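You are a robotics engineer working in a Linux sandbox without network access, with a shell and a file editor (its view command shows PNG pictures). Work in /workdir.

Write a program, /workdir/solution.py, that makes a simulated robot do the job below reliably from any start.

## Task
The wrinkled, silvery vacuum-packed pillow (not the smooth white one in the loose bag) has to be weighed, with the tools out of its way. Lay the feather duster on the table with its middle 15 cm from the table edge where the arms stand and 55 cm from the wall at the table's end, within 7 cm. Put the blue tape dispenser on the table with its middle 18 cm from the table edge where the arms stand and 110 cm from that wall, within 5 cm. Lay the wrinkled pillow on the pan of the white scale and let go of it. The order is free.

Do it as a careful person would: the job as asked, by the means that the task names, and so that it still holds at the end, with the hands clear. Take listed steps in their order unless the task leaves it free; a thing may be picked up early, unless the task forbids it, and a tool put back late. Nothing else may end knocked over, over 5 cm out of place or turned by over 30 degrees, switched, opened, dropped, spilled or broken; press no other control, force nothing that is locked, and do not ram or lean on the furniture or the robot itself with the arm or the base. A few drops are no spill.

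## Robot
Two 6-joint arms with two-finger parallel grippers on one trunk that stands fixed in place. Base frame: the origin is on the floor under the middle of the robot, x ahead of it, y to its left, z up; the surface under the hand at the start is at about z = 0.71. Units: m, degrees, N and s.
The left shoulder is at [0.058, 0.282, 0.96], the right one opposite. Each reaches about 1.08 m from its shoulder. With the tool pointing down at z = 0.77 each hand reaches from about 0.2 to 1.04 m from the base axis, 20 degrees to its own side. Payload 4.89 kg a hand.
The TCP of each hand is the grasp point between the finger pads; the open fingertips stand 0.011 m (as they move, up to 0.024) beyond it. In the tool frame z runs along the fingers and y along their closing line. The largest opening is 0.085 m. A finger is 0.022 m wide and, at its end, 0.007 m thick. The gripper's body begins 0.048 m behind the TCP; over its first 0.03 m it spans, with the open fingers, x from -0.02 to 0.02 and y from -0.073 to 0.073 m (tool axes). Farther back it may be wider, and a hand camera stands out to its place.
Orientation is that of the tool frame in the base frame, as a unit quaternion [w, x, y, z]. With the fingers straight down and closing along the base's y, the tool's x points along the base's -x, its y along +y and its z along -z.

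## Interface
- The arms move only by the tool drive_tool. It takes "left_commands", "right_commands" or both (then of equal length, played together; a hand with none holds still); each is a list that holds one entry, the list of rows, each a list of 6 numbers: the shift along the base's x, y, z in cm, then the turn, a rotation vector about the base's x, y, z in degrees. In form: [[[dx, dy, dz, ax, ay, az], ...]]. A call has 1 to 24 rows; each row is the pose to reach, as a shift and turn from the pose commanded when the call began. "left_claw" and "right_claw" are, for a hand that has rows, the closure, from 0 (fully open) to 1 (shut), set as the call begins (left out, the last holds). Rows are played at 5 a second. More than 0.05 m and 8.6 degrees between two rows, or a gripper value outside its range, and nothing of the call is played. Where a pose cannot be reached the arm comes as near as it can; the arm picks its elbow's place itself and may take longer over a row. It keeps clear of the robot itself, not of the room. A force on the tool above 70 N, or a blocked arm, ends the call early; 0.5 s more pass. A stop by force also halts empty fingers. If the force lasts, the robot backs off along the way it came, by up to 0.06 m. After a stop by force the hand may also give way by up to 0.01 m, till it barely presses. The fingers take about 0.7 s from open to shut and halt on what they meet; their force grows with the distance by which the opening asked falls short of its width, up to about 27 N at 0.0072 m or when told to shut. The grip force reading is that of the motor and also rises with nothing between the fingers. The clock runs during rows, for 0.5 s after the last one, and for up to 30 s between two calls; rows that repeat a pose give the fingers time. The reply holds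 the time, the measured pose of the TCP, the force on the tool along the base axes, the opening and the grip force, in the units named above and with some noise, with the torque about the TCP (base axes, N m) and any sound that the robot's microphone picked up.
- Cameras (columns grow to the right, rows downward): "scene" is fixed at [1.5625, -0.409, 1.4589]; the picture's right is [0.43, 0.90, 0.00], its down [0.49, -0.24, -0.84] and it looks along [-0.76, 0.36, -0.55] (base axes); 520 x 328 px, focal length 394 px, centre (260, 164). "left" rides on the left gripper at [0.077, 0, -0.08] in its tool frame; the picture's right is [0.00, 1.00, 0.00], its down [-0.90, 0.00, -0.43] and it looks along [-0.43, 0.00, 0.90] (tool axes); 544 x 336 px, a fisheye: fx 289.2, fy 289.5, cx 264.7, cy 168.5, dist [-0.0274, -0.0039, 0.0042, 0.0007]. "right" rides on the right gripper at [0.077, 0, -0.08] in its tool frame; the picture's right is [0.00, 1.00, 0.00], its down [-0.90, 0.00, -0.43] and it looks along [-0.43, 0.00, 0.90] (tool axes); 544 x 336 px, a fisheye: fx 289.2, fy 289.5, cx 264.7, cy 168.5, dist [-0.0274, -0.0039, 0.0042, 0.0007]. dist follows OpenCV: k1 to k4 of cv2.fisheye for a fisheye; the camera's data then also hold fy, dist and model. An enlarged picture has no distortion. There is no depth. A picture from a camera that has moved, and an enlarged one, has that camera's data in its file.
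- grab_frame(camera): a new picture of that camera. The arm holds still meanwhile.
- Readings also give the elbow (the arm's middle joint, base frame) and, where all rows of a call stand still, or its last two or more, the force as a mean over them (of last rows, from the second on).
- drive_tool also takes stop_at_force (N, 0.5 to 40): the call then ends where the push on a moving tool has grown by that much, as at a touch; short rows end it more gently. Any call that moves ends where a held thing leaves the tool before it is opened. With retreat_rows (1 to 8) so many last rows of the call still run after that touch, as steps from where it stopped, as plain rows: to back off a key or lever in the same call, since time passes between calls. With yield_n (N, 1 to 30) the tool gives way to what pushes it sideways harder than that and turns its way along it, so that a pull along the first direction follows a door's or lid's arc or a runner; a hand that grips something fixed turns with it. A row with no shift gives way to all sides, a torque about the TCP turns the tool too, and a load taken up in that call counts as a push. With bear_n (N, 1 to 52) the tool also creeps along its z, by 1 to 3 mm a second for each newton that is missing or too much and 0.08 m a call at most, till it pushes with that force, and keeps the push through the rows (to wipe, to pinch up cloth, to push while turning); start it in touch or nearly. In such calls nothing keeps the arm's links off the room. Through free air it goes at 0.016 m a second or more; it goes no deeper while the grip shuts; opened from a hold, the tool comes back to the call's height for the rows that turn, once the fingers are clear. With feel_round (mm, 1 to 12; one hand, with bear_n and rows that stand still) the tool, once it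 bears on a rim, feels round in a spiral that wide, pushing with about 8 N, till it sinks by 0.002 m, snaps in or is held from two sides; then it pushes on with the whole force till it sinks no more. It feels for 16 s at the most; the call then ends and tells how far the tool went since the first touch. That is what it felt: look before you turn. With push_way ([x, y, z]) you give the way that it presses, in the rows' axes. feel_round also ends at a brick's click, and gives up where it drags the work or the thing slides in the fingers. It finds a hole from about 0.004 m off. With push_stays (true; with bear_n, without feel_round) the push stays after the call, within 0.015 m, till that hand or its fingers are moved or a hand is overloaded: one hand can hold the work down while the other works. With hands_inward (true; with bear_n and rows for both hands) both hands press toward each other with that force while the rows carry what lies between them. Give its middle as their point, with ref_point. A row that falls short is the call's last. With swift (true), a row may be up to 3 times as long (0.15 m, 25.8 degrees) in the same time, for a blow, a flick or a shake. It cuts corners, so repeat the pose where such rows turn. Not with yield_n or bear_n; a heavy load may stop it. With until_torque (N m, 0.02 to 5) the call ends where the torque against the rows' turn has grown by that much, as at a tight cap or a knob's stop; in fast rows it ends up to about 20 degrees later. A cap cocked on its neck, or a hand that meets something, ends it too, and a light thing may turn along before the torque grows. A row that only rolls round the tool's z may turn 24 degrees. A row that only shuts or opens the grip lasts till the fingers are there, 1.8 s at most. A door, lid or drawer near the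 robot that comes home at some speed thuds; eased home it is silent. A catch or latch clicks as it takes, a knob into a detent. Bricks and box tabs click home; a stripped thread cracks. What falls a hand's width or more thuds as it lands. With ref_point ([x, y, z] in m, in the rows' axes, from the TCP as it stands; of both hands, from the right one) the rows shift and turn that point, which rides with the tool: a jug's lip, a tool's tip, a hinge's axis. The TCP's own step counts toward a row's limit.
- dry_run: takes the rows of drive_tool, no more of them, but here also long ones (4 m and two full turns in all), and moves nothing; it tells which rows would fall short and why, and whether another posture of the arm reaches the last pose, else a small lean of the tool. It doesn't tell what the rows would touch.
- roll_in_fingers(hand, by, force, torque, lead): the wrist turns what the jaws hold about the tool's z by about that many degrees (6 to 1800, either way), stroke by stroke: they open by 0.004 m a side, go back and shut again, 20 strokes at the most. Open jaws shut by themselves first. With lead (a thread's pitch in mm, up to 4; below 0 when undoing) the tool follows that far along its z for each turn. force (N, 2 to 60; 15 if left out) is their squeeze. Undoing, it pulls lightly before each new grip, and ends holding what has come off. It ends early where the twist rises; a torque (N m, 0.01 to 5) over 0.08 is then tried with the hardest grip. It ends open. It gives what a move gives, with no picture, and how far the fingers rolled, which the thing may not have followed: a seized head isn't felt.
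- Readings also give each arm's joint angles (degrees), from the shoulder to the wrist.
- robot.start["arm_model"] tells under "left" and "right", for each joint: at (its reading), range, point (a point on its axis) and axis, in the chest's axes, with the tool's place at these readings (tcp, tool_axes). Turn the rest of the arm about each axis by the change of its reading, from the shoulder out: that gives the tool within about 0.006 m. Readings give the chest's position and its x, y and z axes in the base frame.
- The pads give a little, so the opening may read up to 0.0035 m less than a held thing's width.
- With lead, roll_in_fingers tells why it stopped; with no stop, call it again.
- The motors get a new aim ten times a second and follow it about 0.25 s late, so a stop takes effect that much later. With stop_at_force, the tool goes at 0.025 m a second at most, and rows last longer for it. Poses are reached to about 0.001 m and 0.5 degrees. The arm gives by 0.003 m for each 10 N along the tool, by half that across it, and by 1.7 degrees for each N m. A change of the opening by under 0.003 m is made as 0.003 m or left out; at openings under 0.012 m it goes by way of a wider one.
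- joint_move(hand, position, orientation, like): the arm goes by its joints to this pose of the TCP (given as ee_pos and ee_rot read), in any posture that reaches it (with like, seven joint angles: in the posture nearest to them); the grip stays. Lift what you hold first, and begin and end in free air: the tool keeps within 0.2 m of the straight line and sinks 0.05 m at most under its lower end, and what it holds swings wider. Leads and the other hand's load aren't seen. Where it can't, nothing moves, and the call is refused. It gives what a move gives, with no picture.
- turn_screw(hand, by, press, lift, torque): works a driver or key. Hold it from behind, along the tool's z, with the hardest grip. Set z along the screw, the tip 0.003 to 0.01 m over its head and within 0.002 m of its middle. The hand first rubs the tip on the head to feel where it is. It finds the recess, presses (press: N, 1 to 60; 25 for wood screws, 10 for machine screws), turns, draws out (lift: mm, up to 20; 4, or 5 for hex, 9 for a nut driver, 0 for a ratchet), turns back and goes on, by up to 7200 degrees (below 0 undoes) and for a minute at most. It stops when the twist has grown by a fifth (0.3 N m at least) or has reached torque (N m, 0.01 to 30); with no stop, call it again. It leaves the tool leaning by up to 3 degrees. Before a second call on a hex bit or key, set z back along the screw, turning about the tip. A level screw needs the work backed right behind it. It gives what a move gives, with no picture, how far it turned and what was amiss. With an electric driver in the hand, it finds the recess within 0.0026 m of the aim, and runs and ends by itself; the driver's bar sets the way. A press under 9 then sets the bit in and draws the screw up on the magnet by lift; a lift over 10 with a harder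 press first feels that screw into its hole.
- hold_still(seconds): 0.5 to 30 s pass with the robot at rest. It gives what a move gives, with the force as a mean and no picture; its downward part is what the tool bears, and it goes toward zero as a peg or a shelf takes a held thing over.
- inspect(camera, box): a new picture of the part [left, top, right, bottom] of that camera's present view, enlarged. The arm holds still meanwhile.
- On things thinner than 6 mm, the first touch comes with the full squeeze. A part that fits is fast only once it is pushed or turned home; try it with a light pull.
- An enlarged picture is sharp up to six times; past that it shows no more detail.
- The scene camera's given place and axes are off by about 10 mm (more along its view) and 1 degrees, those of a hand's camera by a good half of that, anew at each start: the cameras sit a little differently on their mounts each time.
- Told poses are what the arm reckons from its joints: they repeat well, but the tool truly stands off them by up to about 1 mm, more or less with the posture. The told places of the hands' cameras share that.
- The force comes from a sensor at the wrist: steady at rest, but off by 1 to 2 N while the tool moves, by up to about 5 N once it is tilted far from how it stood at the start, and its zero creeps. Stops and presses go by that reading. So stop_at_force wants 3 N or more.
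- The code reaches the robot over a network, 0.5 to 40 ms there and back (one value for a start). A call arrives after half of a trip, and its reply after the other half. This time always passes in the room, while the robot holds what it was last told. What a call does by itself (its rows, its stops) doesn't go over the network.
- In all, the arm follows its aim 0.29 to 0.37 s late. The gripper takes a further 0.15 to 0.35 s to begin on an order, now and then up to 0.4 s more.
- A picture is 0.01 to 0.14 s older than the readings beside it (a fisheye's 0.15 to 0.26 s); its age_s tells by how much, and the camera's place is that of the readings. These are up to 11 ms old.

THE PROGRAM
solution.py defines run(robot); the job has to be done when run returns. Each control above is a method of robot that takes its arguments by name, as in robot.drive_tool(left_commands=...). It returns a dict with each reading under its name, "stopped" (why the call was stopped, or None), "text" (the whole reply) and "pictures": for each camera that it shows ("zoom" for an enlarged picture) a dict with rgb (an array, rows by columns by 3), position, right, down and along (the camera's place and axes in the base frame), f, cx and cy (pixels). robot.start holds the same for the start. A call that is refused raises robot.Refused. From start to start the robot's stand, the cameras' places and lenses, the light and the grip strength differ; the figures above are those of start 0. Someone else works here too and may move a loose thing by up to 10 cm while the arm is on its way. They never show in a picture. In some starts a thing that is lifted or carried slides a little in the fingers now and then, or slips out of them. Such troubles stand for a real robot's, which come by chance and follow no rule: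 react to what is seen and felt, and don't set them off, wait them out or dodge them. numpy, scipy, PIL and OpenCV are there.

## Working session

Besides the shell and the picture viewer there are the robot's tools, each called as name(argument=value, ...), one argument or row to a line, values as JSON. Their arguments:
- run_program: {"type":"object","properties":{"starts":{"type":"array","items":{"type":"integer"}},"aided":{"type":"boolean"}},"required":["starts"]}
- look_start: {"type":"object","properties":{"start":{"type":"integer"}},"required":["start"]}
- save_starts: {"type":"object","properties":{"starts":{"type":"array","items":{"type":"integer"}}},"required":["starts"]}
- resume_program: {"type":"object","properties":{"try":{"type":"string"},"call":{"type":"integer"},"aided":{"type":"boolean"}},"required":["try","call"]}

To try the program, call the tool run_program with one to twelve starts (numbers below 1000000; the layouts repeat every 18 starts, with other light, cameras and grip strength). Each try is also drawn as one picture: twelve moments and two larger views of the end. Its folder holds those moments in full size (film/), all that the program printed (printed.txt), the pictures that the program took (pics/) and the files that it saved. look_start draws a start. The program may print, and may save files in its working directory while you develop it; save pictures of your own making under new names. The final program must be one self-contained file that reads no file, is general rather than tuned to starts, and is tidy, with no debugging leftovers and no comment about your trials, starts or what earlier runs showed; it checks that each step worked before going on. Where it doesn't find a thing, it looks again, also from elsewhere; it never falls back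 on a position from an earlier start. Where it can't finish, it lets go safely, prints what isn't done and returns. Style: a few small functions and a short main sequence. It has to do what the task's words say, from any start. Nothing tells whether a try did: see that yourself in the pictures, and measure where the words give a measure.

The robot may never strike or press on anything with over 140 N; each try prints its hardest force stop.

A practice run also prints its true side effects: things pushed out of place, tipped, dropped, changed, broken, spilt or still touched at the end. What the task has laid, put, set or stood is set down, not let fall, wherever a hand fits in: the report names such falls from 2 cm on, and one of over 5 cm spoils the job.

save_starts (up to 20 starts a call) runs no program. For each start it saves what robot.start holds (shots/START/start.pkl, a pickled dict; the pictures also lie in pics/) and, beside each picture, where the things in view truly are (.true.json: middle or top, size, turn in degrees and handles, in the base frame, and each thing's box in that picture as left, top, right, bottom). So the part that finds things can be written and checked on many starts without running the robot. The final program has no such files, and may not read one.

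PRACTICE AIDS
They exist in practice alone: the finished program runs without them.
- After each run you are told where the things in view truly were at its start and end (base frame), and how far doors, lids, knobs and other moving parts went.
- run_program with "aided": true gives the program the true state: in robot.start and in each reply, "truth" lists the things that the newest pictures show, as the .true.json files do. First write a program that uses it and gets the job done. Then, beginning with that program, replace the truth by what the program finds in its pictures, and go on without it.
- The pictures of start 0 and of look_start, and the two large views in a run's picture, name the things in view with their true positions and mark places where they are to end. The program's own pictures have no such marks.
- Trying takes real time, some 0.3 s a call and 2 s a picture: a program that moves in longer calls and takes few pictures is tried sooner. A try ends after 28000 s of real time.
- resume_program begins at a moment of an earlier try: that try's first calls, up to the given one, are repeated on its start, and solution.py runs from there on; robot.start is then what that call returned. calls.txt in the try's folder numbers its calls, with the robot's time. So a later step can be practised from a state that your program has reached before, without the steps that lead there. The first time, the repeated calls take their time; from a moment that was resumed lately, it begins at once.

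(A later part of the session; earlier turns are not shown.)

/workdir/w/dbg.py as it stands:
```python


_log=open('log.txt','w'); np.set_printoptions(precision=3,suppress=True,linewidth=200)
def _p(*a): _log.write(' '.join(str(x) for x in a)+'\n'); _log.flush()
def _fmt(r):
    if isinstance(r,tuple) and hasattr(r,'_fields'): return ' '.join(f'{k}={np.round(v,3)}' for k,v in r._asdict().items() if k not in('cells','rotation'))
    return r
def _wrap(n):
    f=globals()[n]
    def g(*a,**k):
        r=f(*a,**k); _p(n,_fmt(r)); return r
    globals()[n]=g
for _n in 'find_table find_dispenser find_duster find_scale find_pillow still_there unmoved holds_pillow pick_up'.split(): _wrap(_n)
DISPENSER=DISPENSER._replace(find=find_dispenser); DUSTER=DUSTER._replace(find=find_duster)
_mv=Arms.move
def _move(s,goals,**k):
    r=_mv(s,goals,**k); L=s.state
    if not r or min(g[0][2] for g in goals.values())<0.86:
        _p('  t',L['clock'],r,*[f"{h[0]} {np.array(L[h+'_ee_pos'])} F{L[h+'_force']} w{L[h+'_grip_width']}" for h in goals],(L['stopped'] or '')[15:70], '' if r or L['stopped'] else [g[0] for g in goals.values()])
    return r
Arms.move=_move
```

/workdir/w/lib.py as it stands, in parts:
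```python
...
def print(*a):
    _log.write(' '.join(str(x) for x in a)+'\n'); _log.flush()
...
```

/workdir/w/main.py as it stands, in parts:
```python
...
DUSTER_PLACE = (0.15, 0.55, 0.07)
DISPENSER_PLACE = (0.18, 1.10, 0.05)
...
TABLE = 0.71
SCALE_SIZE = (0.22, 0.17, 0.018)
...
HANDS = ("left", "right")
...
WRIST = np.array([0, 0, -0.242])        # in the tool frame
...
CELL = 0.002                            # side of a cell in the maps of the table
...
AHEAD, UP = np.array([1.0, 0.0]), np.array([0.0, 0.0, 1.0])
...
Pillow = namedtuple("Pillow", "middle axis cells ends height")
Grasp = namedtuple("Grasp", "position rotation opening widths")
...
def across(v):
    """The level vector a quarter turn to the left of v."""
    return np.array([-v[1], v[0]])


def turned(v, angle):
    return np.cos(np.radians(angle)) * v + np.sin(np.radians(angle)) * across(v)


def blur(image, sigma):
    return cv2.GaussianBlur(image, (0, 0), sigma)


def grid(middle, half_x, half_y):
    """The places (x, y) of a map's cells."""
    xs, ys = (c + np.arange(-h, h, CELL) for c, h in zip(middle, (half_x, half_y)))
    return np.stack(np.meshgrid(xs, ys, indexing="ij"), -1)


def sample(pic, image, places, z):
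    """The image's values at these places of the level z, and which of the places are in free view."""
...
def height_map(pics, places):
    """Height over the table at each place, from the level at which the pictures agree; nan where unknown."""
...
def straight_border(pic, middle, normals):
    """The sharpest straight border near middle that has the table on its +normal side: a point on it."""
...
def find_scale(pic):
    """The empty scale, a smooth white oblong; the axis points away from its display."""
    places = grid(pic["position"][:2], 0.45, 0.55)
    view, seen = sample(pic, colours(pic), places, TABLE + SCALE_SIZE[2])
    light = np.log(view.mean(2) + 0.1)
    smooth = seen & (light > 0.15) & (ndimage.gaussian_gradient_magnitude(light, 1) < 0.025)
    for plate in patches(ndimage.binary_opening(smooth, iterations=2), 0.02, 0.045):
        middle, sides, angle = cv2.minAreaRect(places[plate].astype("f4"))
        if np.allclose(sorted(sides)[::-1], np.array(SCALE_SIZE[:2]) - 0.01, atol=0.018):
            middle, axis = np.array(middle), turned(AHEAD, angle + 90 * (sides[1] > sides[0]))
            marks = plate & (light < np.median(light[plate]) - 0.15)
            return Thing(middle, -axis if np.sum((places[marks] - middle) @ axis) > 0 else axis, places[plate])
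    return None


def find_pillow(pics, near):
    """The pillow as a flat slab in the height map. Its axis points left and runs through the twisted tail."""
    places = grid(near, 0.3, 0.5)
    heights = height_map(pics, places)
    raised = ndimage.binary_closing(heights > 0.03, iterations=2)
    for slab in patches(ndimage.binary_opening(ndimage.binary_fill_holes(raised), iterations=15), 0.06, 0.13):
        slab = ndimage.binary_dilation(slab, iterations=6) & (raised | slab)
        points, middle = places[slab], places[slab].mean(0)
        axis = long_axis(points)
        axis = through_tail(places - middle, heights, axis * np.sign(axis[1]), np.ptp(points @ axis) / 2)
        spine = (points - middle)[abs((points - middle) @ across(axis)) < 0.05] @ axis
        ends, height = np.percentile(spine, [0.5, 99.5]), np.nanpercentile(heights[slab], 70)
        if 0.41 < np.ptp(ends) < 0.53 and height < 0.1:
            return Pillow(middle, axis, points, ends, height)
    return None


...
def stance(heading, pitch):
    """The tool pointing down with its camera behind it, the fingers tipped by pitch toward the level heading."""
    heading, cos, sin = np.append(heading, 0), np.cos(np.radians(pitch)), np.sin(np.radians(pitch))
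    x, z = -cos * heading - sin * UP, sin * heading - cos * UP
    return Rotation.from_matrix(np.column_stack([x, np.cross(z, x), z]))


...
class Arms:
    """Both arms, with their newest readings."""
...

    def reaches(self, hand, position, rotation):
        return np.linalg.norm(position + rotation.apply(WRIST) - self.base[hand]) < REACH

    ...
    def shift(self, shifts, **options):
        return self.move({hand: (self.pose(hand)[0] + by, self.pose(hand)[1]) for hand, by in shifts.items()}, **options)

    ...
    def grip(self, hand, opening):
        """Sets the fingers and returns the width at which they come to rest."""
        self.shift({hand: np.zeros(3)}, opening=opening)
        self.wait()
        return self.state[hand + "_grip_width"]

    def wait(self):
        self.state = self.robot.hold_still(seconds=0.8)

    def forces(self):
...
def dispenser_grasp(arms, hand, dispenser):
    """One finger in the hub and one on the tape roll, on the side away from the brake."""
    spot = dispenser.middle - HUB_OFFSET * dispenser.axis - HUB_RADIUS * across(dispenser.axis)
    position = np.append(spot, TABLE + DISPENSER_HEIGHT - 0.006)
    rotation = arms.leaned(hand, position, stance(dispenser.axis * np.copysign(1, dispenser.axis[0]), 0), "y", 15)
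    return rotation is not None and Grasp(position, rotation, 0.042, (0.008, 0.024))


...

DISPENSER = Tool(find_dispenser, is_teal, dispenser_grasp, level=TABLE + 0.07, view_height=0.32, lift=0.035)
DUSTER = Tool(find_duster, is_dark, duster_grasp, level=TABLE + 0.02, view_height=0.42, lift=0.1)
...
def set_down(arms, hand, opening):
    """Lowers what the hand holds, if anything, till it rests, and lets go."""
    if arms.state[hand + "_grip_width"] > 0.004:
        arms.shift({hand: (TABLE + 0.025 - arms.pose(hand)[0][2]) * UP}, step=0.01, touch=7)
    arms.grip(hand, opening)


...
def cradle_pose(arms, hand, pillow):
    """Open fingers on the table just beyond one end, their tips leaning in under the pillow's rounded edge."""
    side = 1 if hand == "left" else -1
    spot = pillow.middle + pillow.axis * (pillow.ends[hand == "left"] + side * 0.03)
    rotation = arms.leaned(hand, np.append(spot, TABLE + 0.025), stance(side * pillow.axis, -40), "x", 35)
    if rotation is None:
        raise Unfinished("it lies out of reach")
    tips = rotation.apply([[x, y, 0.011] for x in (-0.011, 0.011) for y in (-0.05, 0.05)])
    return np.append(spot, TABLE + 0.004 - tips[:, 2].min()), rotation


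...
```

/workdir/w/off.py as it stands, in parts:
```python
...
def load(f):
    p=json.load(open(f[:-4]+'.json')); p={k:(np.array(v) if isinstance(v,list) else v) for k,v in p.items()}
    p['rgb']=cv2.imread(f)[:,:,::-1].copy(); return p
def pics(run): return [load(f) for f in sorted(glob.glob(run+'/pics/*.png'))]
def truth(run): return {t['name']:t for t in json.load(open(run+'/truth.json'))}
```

View /workdir/w/t.png

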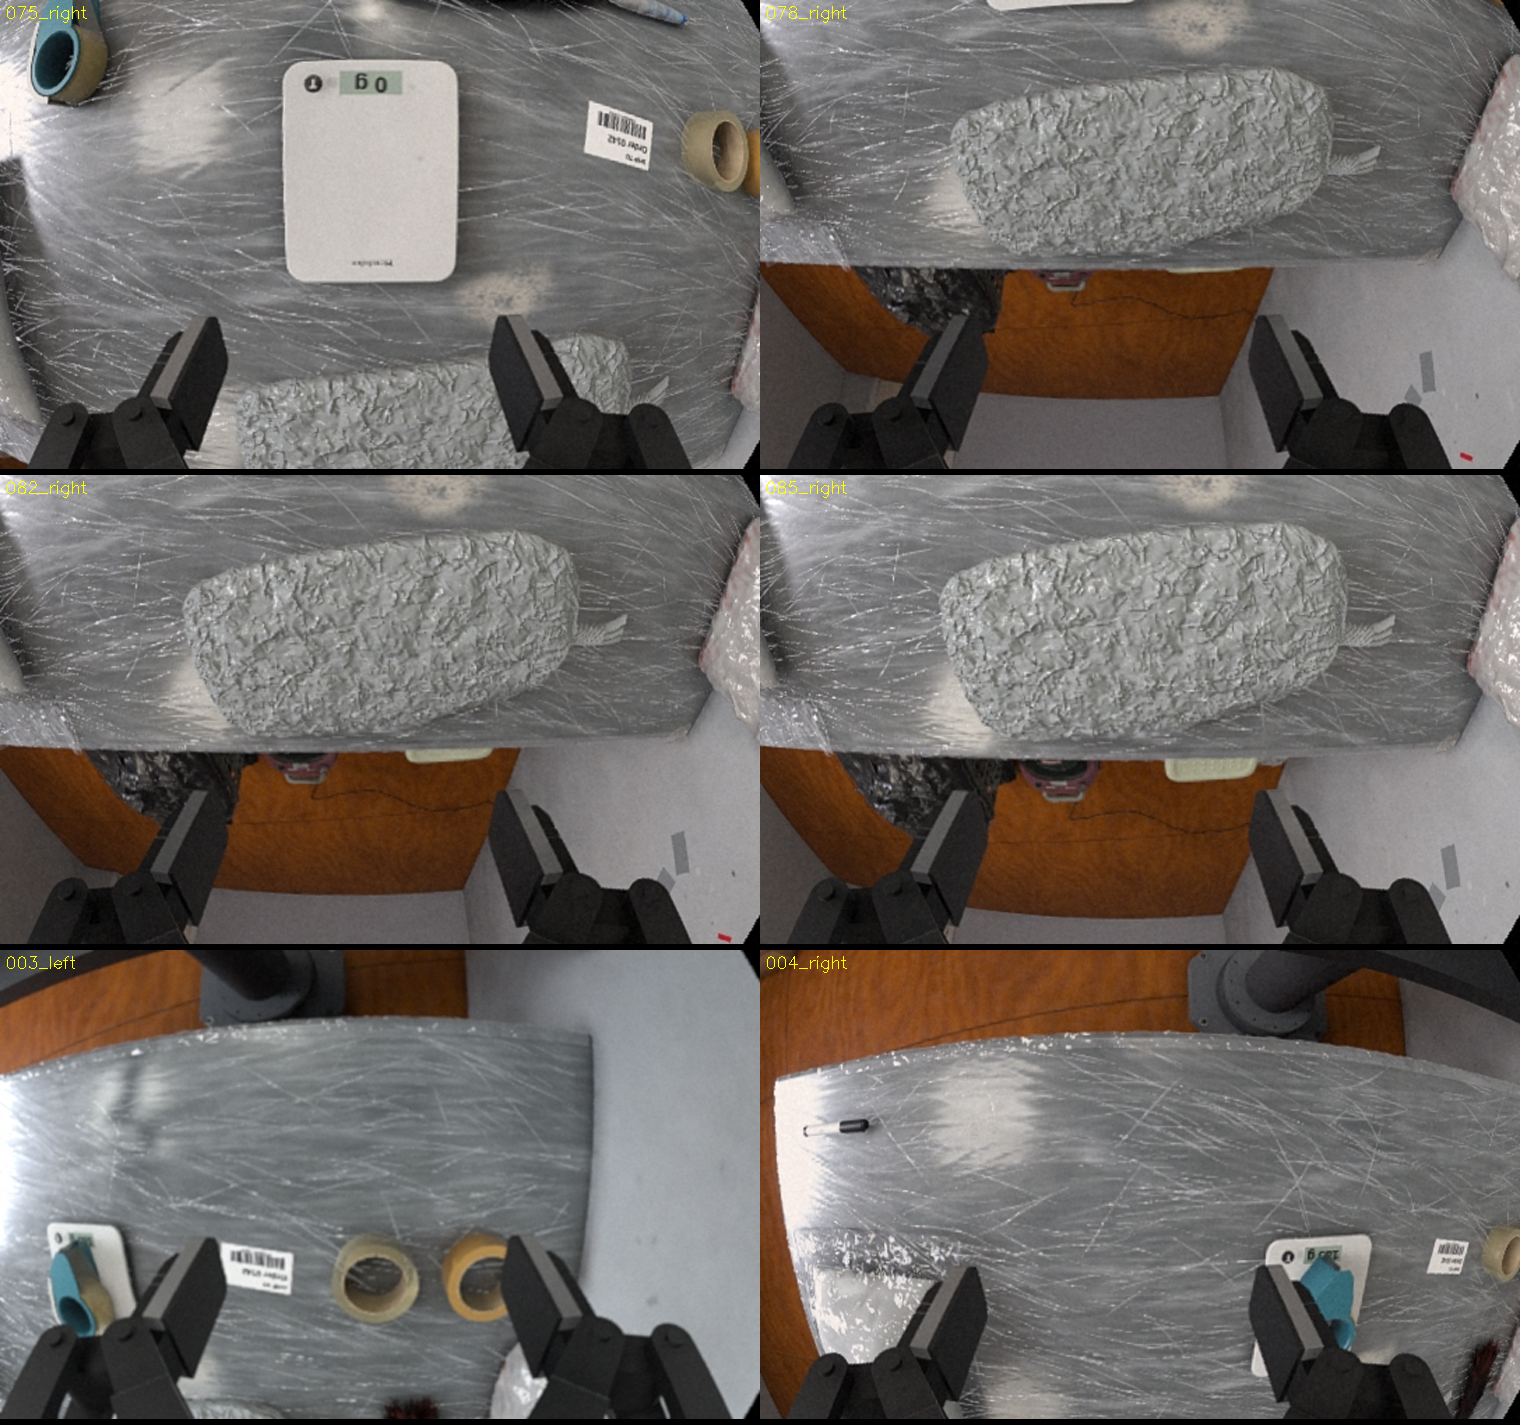

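```bash
cd /workdir; cat > w/t1.py <<'E'
import sys; sys.path.insert(0,'w')
from main import *; from off import *
np.set_printoptions(precision=3,suppress=True,linewidth=200)
import pickle
S=pickle.load(open('shots/2/start.pkl','rb'))
class R: start=S
A=Arms(R); print(A.base)
for mid,ax,ends in (([0.983,-0.083],[-0.064,0.998],[-0.243,0.258]),([0.97,-0.059],[-0.087,0.996],[-0.238,0.238]),([0.97,0.041],[-0.087,0.996],[-0.238,0.238])):
  mid,ax=np.array(mid),np.array(ax)
  for hand in HANDS:
    side=1 if hand=='left' else -1
    spot=mid+ax*(ends[hand=='left']+side*0.03)
    for inward in (40,35):
      out=[]
      for lean in (0,10,20,30,35,40,45):
        best=9
        for s in (1,-1):
          r=stance(side*ax,-inward)*Rotation.from_euler('x',s*lean,degrees=True)
          best=min(best,np.linalg.norm(np.append(spot,TABLE+0.025)+r.apply(WRIST)-A.base[hand]))
        out.append(best)
      print(hand,spot,inward,np.array(out))
E
python w/t1.py; ls runs/008_start0 runs/007_start0; cat runs/008_start0/solution.py | tail -50
```

```text
{'left': array([0.06, 0.42, 0.96]), 'right': array([ 0.06, -0.42,  0.96])}
left [0.965 0.204] 40 [0.897 0.856 0.818 0.783 0.767 0.754 0.742]
left [0.965 0.204] 35 [0.899 0.858 0.819 0.785 0.769 0.756 0.744]
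right [ 1.    -0.355] 40 [0.955 0.914 0.873 0.834 0.816 0.8   0.784]
right [ 1.    -0.355] 35 [0.953 0.911 0.87  0.831 0.814 0.797 0.782]
left [0.947 0.208] 40 [0.876 0.835 0.796 0.762 0.747 0.734 0.722]
left [0.947 0.208] 35 [0.878 0.837 0.799 0.764 0.749 0.736 0.724]
right [ 0.993 -0.326] 40 [0.95  0.908 0.867 0.828 0.811 0.794 0.779]
right [ 0.993 -0.326] 35 [0.947 0.905 0.864 0.826 0.808 0.791 0.776]
left [0.947 0.308] 40 [0.875 0.833 0.793 0.757 0.741 0.726 0.713]
left [0.947 0.308] 35 [0.875 0.834 0.794 0.757 0.741 0.726 0.713]
right [ 0.993 -0.226] 40 [0.948 0.906 0.866 0.828 0.811 0.795 0.781]
right [ 0.993 -0.226] 35 [0.947 0.905 0.865 0.827 0.81  0.794 0.78 ]
runs/007_start0:
calls.txt
film
film.png
log.txt
pics
printed.txt
solution.py

runs/008_start0:
calls.txt
film
film.png
log.txt
pics
printed.txt
solution.py
        for h in G:
            L=s.last
            print(h,'t',L['clock'],'cmd',s.cmd[h][0].round(3),'is',L[h+'_ee_pos'],'rot err %.1f'%np.degrees((s.cmd[h][1]*s.pose(h)[1].inv()).magnitude()),'F',L[h+'_force'],'T',L[h+'_ft_torque'],'w',L[h+'_grip_width'],L[h+'_grasp_force'],(L['stopped'] or '')[:60])
        return s.last
    def pic(s,cam,name=None):
        o=s.r.grab_frame(camera=cam); p=o['pictures'][cam]
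        if name: pickle.dump(p,open(name+'.pkl','wb'))
        return p
def thing(reply,name):
    T=reply['truth']
    if isinstance(T,dict): T=T.get('things',T)
    for t in T:
        if t['name']==name: return t
_log=open('log.txt','w')
def print(*a):
    _log.write(' '.join(str(x) for x in a)+'\n'); _log.flush()
def tr(robot,*names):
    o=robot.grab_frame(camera='scene')
    for n in names:
        t=thing(o,n); print('   >>',n,t and [v for k,v in t.items() if k not in('name','box')])
PIL='vacuum-packed pillow'
def frame(z,y):
    z=np.array(z,float); z/=np.linalg.norm(z); y=np.array(y,float); y-=z*(y@z); y/=np.linalg.norm(y)
    return Rot.from_matrix(np.c_[np.cross(y,z),y,z])
def paddle(inward,a,b,camin=True):
    # inward: horizontal unit vector; a: inward lean; b: outward lean
    n=np.r_[inward,0]; up=np.array([0,0,1.]); s=np.cross(n,up); s*=np.sign(s[0])
    z=np.sin(np.radians(a))*n-np.cos(np.radians(a))*up
    x=np.cos(np.radians(a))*n+np.sin(np.radians(a))*up
    z=np.cos(np.radians(b))*z+np.sin(np.radians(b))*s
    if not camin: x=-x
    return Rot.from_matrix(np.c_[x,np.cross(z,x),z])
def low(R):
    return min(R.apply([sx*0.011,sy*0.0495,0.011])[2] for sx in(-1,1) for sy in(-1,1))
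def run(robot):
    b=Bot(robot)
    u=np.array([-0.15,1]);u/=np.linalg.norm(u); U=np.r_[u,0]
    RL=paddle(-u,40,0); RR=paddle(u,40,8)
    L=np.array([0.892,0.215,0.714-low(RL)]); R=np.array([0.955,-0.33,0.714-low(RR)])
    b.move(left=(L+[0,0,0.05],RL),right=(R+[0,0,0.05],RR))
    b.move(left=(L,RL),right=(R,RR),opts={'stop_at_force':5},step=0.02)
    b.move(left=(L-0.06*U,RL),right=(R+0.06*U,RR),opts={'stop_at_force':12},step=0.01)
    l,r=b.pose('left')[0],b.pose('right')[0]
    for z,d in ((0,0.008),(0.04,0.012),(0.07,0.02),(0.10,0.03),(0.12,0.036),(0.14,0.04),(0.16,0.04),(0.18,0.04)):
        b.move(left=(l-U*d+[0,0,z],RL),right=(r+U*d+[0,0,z],RR),step=0.01)
        tr(robot,PIL)
        if z in(0.1,0.14): b.pic('left');b.pic('right')
    for z,d in ((0.18,0.035),(0.18,0.03),(0.18,0.025),(0.18,0.02),(0.18,0.015),(0.18,0.01)):
        b.move(left=(l-U*d+[0,0,z],RL),right=(r+U*d+[0,0,z],RR),step=0.01)
        tr(robot,PIL)
```

```bash
cd /workdir; cat > w/t2.py <<'E'
import sys; sys.path.insert(0,'w')
from main import *; from off import *
np.set_printoptions(precision=3,suppress=True,linewidth=200)
d='runs/011_start2/pics/'
P=[load(d+f'{n}_right.png') for n in ('078','082','085')]
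for p in P: print(p['position'],p['along'])
near=np.array([0.95,-0.08]); places=grid(near,0.3,0.5)
H=height_map(P,places)
pl=find_pillow(P,near); print(pl.middle,pl.axis,pl.ends,pl.height)
im=cv2.applyColorMap((np.nan_to_num(H,nan=-0.02).clip(-0.02,0.1)/0.12*255+42).clip(0,255).astype('u1'),cv2.COLORMAP_JET)
v=sample(P[2],P[2]['rgb'],places,TABLE+0.03)[0][:,:,::-1].copy()
for I in (im,v):
  for e in pl.ends:
    q=(pl.middle+e*pl.axis-places[0,0])/CELL; cv2.circle(I,(int(q[1]),int(q[0])),3,(255,255,255),-1)
  q=(np.array([0.97,-0.059])-places[0,0])/CELL; cv2.circle(I,(int(q[1]),int(q[0])),3,(0,0,0),-1)
cv2.imwrite('w/t.png',cv2.resize(np.vstack([im,v]),None,fx=2,fy=2))
import json
for s in (0,2):
  T=json.load(open(f'shots/{s}/pics/000_scene.true.json'))
  T=T['things'] if isinstance(T,dict) else T
  for t in T:
    if 'pillow' in t['name'] or 'scale' in t['name']: print(t)
E
python w/t2.py
```

```text
[ 0.679 -0.088  1.161] [ 0.707  0.001 -0.708]
[ 0.719 -0.087  1.159] [ 0.665 -0.    -0.746]
[ 0.759 -0.088  1.159] [ 0.616  0.    -0.788]
[ 0.983 -0.082] [-0.064  0.998] [-0.243  0.258] 0.058798042250483705
{'name': 'vacuum-packed pillow', 'centre': [0.92, -0.059, 0.74], 'corners': [[0.784, 0.144, 0.743], [0.856, -0.303, 0.743], [1.049, -0.288, 0.735], [0.917, 0.282, 0.71]], 'top_z': 0.775, 'box': [177, 193, 389, 328]}
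{'name': 'parcel scale pan', 'top': [0.618, -0.15, 0.728], 'size': [0.146, 0.14], 'yaw': -90.0}
{'name': 'parcel scale', 'centre': [0.6, -0.15, 0.719], 'size': [0.17, 0.22, 0.018], 'yaw': -90.0, 'tilt': 0, 'foot_top_z': [0.71, 0.728], 'box': [172, 168, 243, 220]}
{'name': 'parcel scale tare button', 'centre': [0.514, -0.205, 0.729], 'handles': [[0.514, -0.205, 0.731]], 'moves': 'slides', 'axis': [0.0, 0.0, -1.0], 'now': -0.0, 'shut_open': [0.0, 0.002]}
{'name': 'vacuum-packed pillow', 'centre': [0.97, -0.059, 0.74], 'corners': [[0.834, 0.144, 0.743], [0.906, -0.303, 0.743], [1.099, -0.287, 0.735], [0.967, 0.282, 0.71]], 'top_z': 0.775, 'box': [170, 191, 385, 328]}
{'name': 'parcel scale pan', 'top': [0.668, -0.15, 0.728], 'size': [0.146, 0.14], 'yaw': -90.0}
{'name': 'parcel scale tare button', 'centre': [0.564, -0.205, 0.729], 'handles': [[0.564, -0.205, 0.731]], 'moves': 'slides', 'axis': [0.0, 0.0, -1.0], 'now': -0.0, 'shut_open': [0.0, 0.002]}
{'name': 'parcel scale', 'centre': [0.65, -0.15, 0.719], 'size': [0.17, 0.22, 0.018], 'yaw': -90.0, 'tilt': 0, 'foot_top_z': [0.71, 0.728], 'box': [165, 166, 238, 218]}
```

View /workdir/w/t.png

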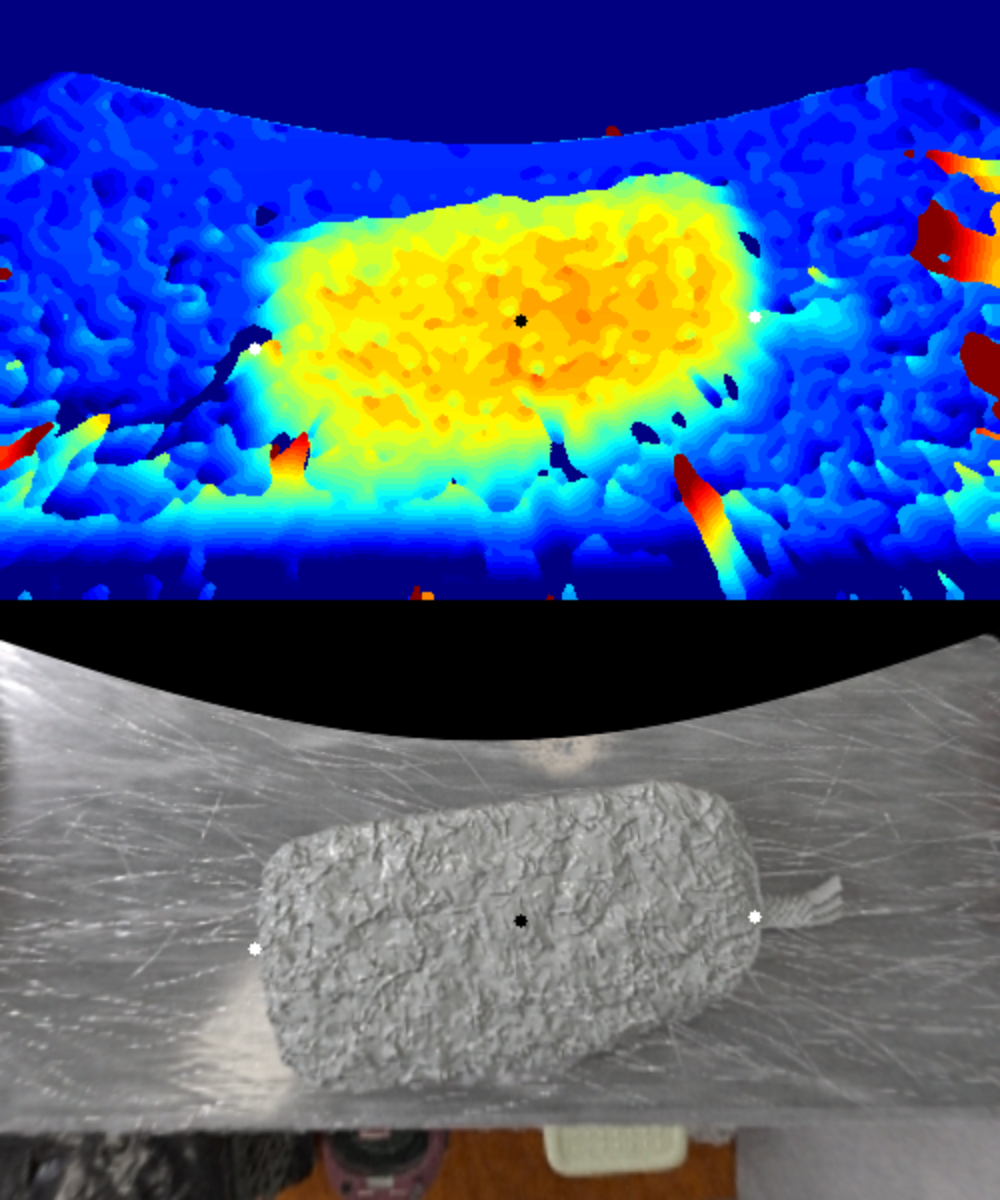

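```bash
cd /workdir; cat > w/t3.py <<'E'
import sys; sys.path.insert(0,'w')
from main import *; from off import *
np.set_printoptions(precision=3,suppress=True,linewidth=200)
d='runs/011_start2/pics/'
L,R=load(d+'003_left.png'),load(d+'004_right.png')
print(L['position'],R['position'],L['along'])
places=grid([0.35,0],0.2,0.8)
ims=[]
for p in (L,R):
  v=sample(p,p['rgb'],places,TABLE)[0][:,:,::-1].copy()
  r=int((0.285-0.15)/CELL); v[r,::4]=(0,0,255); c=int((0.6+0.8)/CELL); v[::4,c]=(0,0,255)
  b=straight_border(p,p['position'][:2]-0.1,[turned(AHEAD,a) for a in range(-10,11)]); print(b)
  q=(b-places[0,0])/CELL; cv2.circle(v,(int(q[1]),int(q[0])),3,(0,255,0),-1)
  ims.append(v)
cv2.imwrite('w/t.png',cv2.resize(np.vstack(ims),None,fx=2,fy=2))
for run in sorted(glob.glob('runs/010_*')):
  P=pics(run); T=truth(run); off=np.array(T['parcel scale']['centre'][:2])-[0.6,-0.15]
  c=[(i,p['position'].round(2),p['along'].round(2)) for i,p in enumerate(P) if p['along'][0]<0.3 and 'dist' in p and p['position'][0]<0.5]
  print(run,off,c)
E
python w/t3.py
```

```text
[0.383 0.293 1.196] [ 0.387 -0.422  1.197] [ 0.185 -0.001 -0.983]
[0.271 0.193]
[ 0.291 -0.522]
runs/010_start10 [0.05 0.  ] [(3, array([0.4 , 0.28, 1.2 ]), array([ 0.18, -0.  , -0.98])), (4, array([ 0.4, -0.3,  1.2]), array([ 0.18,  0.  , -0.98]))]
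runs/010_start12 [0.   0.05] [(3, array([0.4 , 0.28, 1.2 ]), array([ 0.18, -0.  , -0.98])), (4, array([ 0.4, -0.3,  1.2]), array([ 0.18, -0.  , -0.98]))]
runs/010_start16 [0.05 0.1 ] [(3, array([0.4 , 0.28, 1.2 ]), array([ 0.19, -0.01, -0.98])), (4, array([ 0.4, -0.3,  1.2]), array([ 0.18, -0.  , -0.98]))]
runs/010_start6 [0.  0.1] [(3, array([0.4 , 0.28, 1.2 ]), array([ 0.19, -0.  , -0.98])), (4, array([ 0.4, -0.3,  1.2]), array([ 0.18, -0.  , -0.98]))]
```

View /workdir/w/t.png

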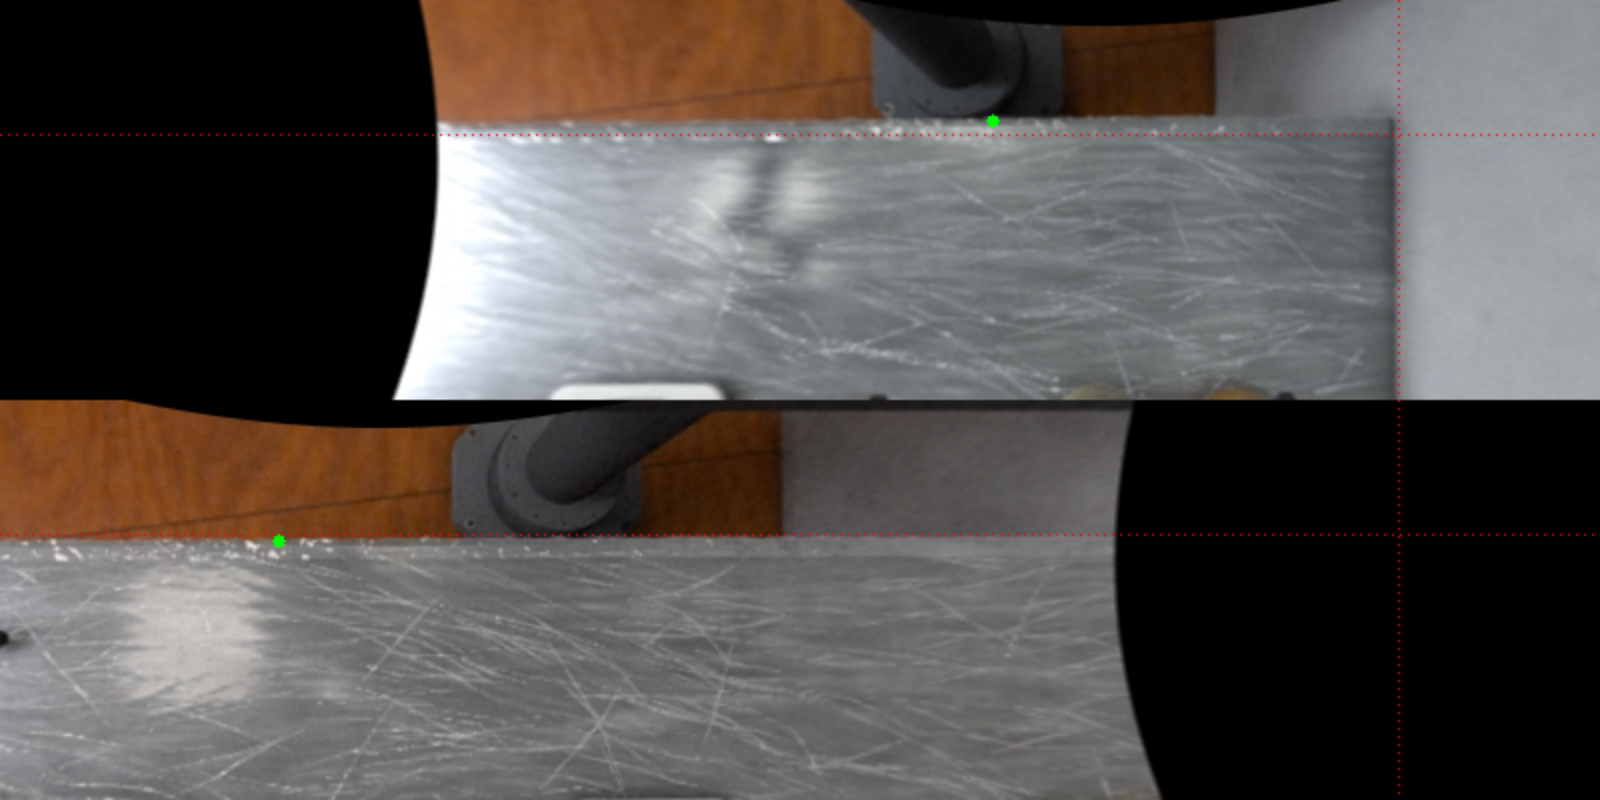

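```bash
cd /workdir; cat > w/t4.py <<'E'
import sys; sys.path.insert(0,'w')
from main import *; from off import *
np.set_printoptions(precision=1,suppress=True,linewidth=200)
def off(p):
    g=np.log(p['rgb'].astype('f4').mean(2)+10); g=(blur(g,1)-blur(g,4))[235:330]
    best=[]
    for s in range(-60,61):
        c2=int(round(2*p['cx']))+s
        u=np.arange(c2//2+70,c2//2+200)
        a,b=g[:,u],g[:,c2-u]
        best.append((a*b).sum()/np.sqrt((a*a).sum()*(b*b).sum()))
    i=np.argmax(best); return ((int(round(2*p['cx']))+i-60)/2-p['cx'])/p['f']*100,best[i]
o=[]
for s in range(18):
  r=[off(load(f'shots/{s}/pics/000_{h}.png')) for h in HANDS]; o+= [x[0] for x in r]; print(s,np.round(r,2).ravel().tolist())
print(np.std(o))
for run in sorted(glob.glob('runs/010_*'))+['runs/011_start2']:
  P=pics(run); dx=0.05 if run[-2:] in('10','16','t2') else 0
  N=[turned(AHEAD,a) for a in range(-10,11)]
  print(run,[round(1000*(straight_border(p,p['position'][:2]-0.1,N)[0]-0.235-dx)) for p in P[3:5]])
E
python w/t4.py
```

```text
0 [-0.41, 0.82, -2.49, 0.81]
1 [0.8, 0.71, 0.28, 0.82]
2 [-1.8, 0.7, -3.18, 0.78]
3 [-2.49, 0.52, -3.01, 0.41]
4 [-0.41, 0.66, 0.62, 0.71]
5 [0.1, 0.81, -1.63, 0.84]
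6 [-1.8, 0.7, 1.83, 0.7]
7 [3.04, 0.48, -7.68, 0.24]
8 [3.91, 0.62, 1.31, 0.64]
9 [1.49, 0.8, -0.59, 0.86]
10 [-4.91, 0.32, 0.8, 0.83]
11 [2.35, 0.62, -0.59, 0.69]
12 [2.35, 0.57, 3.73, 0.32]
13 [-1.28, 0.88, 0.8, 0.58]
14 [0.97, 0.84, 2.52, 0.75]
15 [0.62, 0.46, -3.87, 0.63]
16 [4.25, 0.4, 0.28, 0.53]
17 [1.14, 0.75, 3.22, 0.63]
2.5716409113790895
runs/010_start10 [-4, -9]
runs/010_start12 [0, 5]
runs/010_start16 [-2, 4]
runs/010_start6 [-5, 2]
runs/011_start2 [-14, 6]
```

```bash
cd /workdir; python - <<'E'
s=open('w/main.py').read()
def rep(a,b):
    global s
    assert s.count(a)==1,(s.count(a),a); s=s.replace(a,b)
rep('''            marks = plate & (light < np.median(light[plate]) - 0.15)
''','''            face = np.all(abs((places - middle) @ np.c_[axis, across(axis)]) < np.array(SCALE_SIZE[:2]) / 2 - 0.01, 2)
            marks = face & (light < np.median(light[plate]) - 0.15)
''')
rep('''            return Pillow(middle, axis, points, ends, height)''','''            return Pillow(middle, axis, points, {"right": ends[0], "left": ends[1]}, height)''')
rep('pillow.ends[hand == "left"]','pillow.ends[hand]')
rep('''        self.shift({hand: np.zeros(3)}, opening=opening)
        self.wait()
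        return self.state[hand + "_grip_width"]

    def wait(self):
        self.state = self.robot.hold_still(seconds=0.8)
''','''        self.shift({hand: np.zeros(3)}, opening=opening)
        self.wait(1.5)
        return self.width(hand)

    def wait(self, seconds=0.8):
        self.state = self.robot.hold_still(seconds=seconds)
''')
rep('''    def reaches(self, hand''','''    def width(self, hand):
        return self.state[hand + "_grip_width"]

    def reaches(self, hand''')
rep('''if arms.state[hand + "_grip_width"] > 0.004:''','''if arms.width(hand) > 0.004:''')
rep('Grasp(position, rotation, 0.042,','Grasp(position, rotation, 0.048,')
rep('view_height=0.32, lift=0.035','view_height=0.32, lift=0.025')
i=s.index('def run(robot):')
s=s[:i]+'''def done(arms, name, step, *arguments):
    """Runs one step of the job and returns its result, or None after telling why it isn't done."""
    try:
        return step(arms, *arguments)
    except (Unfinished, arms.robot.Refused) as reason:
        print(f"Not done: {name}: {reason}.")
        return None


def run(robot):
    arms = Arms(robot)
    table = done(arms, "the whole job", measure_table)
    if table:
        scale_spot = done(arms, "the tape dispenser", put_away, table, DISPENSER, DISPENSER_PLACE, table.inward)
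        done(arms, "the feather duster", put_away, table, DUSTER, DUSTER_PLACE, table.along)
        done(arms, "the pillow", weigh_pillow, table, scale_spot)
    done(arms, "clearing the hands", Arms.travel, {})
'''
open('w/main.py','w').write(s)
d=open('w/dbg.py').read()
d=d.replace("f'{k}={np.round(v,3)}'","f'{k}={np.round(list(v.values()) if isinstance(v,dict) else v,3)}'")
open('w/dbg.py','w').write(d)
E
cat > w/t5.py <<'E'
import sys; sys.path.insert(0,'w')
from main import *; from off import *
np.set_printoptions(precision=3,suppress=True,linewidth=200)
print(find_scale(load('runs/011_start2/pics/075_right.png'))[:2])
E
python w/t5.py; cat w/main.py w/dbg.py > solution.py
```

```text
(array([ 0.656, -0.158]), array([ 1., -0.]))
```

run_program(
  starts=[2],
)

```text
start 2: the program ran to its end; ended at 163 s after 100 calls; force stops 0; side effects: none; picture: runs/012_start2/film.png
truly, at the start (base frame, m): feather duster middle [1.03, 0.386, 0.727], turned -170.0 degrees; packing table back strip top [0.415, -0.25, 0.71], turned 90.0 degrees; tape dispenser middle [0.636, -0.152, 0.758], turned 90.0 degrees; vacuum-packed pillow middle [0.97, -0.059, 0.74]; parcel scale pan top [0.668, -0.15, 0.728], turned -90.0 degrees; tape brake middle [0.672, -0.189, 0.758], turned to -0.0 degrees (shut 0.0, open 2.0); parcel scale tare button middle [0.564, -0.205, 0.729], slid to -0.0 (shut 0.0, open 0.002); packing tape roll middle [0.668, -0.15, 0.758], turned to 0.0 degrees (shut 0.0, open 360.0); packing tape roll middle [0.605, 0.44, 0.734], turned 90.0 degrees; parcel scale middle [0.65, -0.15, 0.719], turned -90.0 degrees; packing tape roll middle [0.6, 0.3, 0.734], turned 90.0 degrees
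truly, at the end (base frame, m): feather duster middle [0.423, 0.061, 0.727], turned -88.0 degrees; packing table back strip top [0.415, -0.25, 0.71], turned 90.0 degrees; tape dispenser middle [0.469, -0.509, 0.74], turned 95.0 degrees; vacuum-packed pillow middle [0.672, -0.14, 0.756]; parcel scale pan top [0.668, -0.15, 0.728], turned -90.0 degrees; packing tape roll middle [0.501, -0.504, 0.74], turned to -2.7 degrees (shut 0.0, open 360.0); tape brake middle [0.509, -0.543, 0.74], turned to -0.0 degrees (shut 0.0, open 2.0); packing tape roll middle [0.6, 0.3, 0.734], turned 90.0 degrees; packing tape roll middle [0.605, 0.44, 0.734], turned 90.0 degrees; parcel scale tare button middle [0.564, -0.205, 0.729], slid to -0.0 (shut 0.0, open 0.002); shipping label middle [0.6, 0.14, 0.71], turned -98.0 degrees
truly, parts that move: tape brake turns from 0 (shut) to 2 (open) degrees: -0 at the start, -0 to -0 on the way, -0 at the end; parcel scale tare button slides from 0 (shut) to 2 (open) mm: -0 at the start, -0 to -0 on the way, -0 at the end; packing tape roll turns from 0 (shut) to 360 (open) degrees: 0 at the start, 0 to 0 on the way, 0 at the end; packing tape roll turns from 0 (shut) to 360 (open) degrees: -2.4 at the start, -2.5 to -2.4 on the way, -2.5 at the end; packing tape roll turns from 0 (shut) to 360 (open) degrees: -2.5 at the start, -2.5 to -2.5 on the way, -2.5 at the end; packing tape roll turns from 0 (shut) to 360 (open) degrees: -2.7 at the start, -2.7 to -2.7 on the way, -2.7 at the end; packing tape roll turns from 0 (shut) to 360 (open) degrees: -2.7 at the start, -2.7 to -2.7 on the way, -2.7 at the end; packing tape roll turns from 0 (shut) to 360 (open) degrees: -2.7 at the start, -2.7 to -2.7 on the way, -2.7 at the end
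```

```bash
cd /workdir; sed -n '/find_scale/,$p' runs/012_start2/log.txt; cat runs/012_start2/printed.txt
```

```text
find_scale middle=[ 0.656 -0.158] axis=[ 1. -0.]
find_pillow middle=[ 0.983 -0.079] axis=[-0.051  0.999] ends=[-0.242  0.257] height=0.06
  t 116.2 True l [0.969 0.207 0.811] F[-0.2, -0.7, -1.2] w0.0853 r [ 0.997 -0.352  0.819] F[0.5, 1.9, 1.2] w0.0853  
unmoved True
  t 121.5 True l [0.969 0.208 0.732] F[-0.3, -0.7, -1.0] w0.0853 r [ 0.997 -0.35   0.739] F[0.6, 1.7, 1.4] w0.0853  
unmoved True
  t 124.4 False l [0.971 0.168 0.73 ] F[-0.5, 5.6, -2.0] w0.0864 r [ 0.995 -0.311  0.739] F[1.0, -5.0, 0.9] w0.0864 7 (right hand): the force on the tool changed by as muc 
  t 126.3 True l [0.972 0.148 0.732] F[-1.6, 6.0, -1.1] w0.0864 r [ 0.994 -0.291  0.739] F[1.2, -5.2, 1.1] w0.0864  
holds_pillow True
  t 129.7 True l [0.971 0.147 0.79 ] F[-0.9, 5.3, -2.6] w0.0853 r [ 0.994 -0.29   0.797] F[1.3, -4.5, -0.5] w0.086  
holds_pillow True
  t 133.1 True l [0.872 0.12  0.791] F[-1.2, 4.8, -2.8] w0.0853 r [ 0.892 -0.316  0.798] F[1.9, -4.7, -0.6] w0.086  
holds_pillow True
  t 136.3 True l [0.774 0.095 0.791] F[-0.7, 5.2, -1.9] w0.0853 r [ 0.789 -0.342  0.797] F[1.5, -4.3, -0.7] w0.086  
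holds_pillow True
  t 139.5 True l [0.674 0.068 0.79 ] F[-0.7, 5.2, -2.1] w0.0853 r [ 0.687 -0.369  0.798] F[1.7, -4.4, 0.0] w0.086  
holds_pillow True
  t 142.7 True l [0.674 0.068 0.743] F[-0.8, 5.6, -2.2] w0.0853 r [ 0.688 -0.369  0.75 ] F[1.2, -4.7, -0.1] w0.086  
  t 147.2 True l [0.672 0.121 0.744] F[-0.1, -1.4, -1.7] w0.0853 r [ 0.689 -0.422  0.751] F[0.7, 2.4, 1.3] w0.0853  
find_pillow middle=[ 0.685 -0.153] axis=[-0.046  0.999] ends=[-0.245  0.28 ] height=0.075
```

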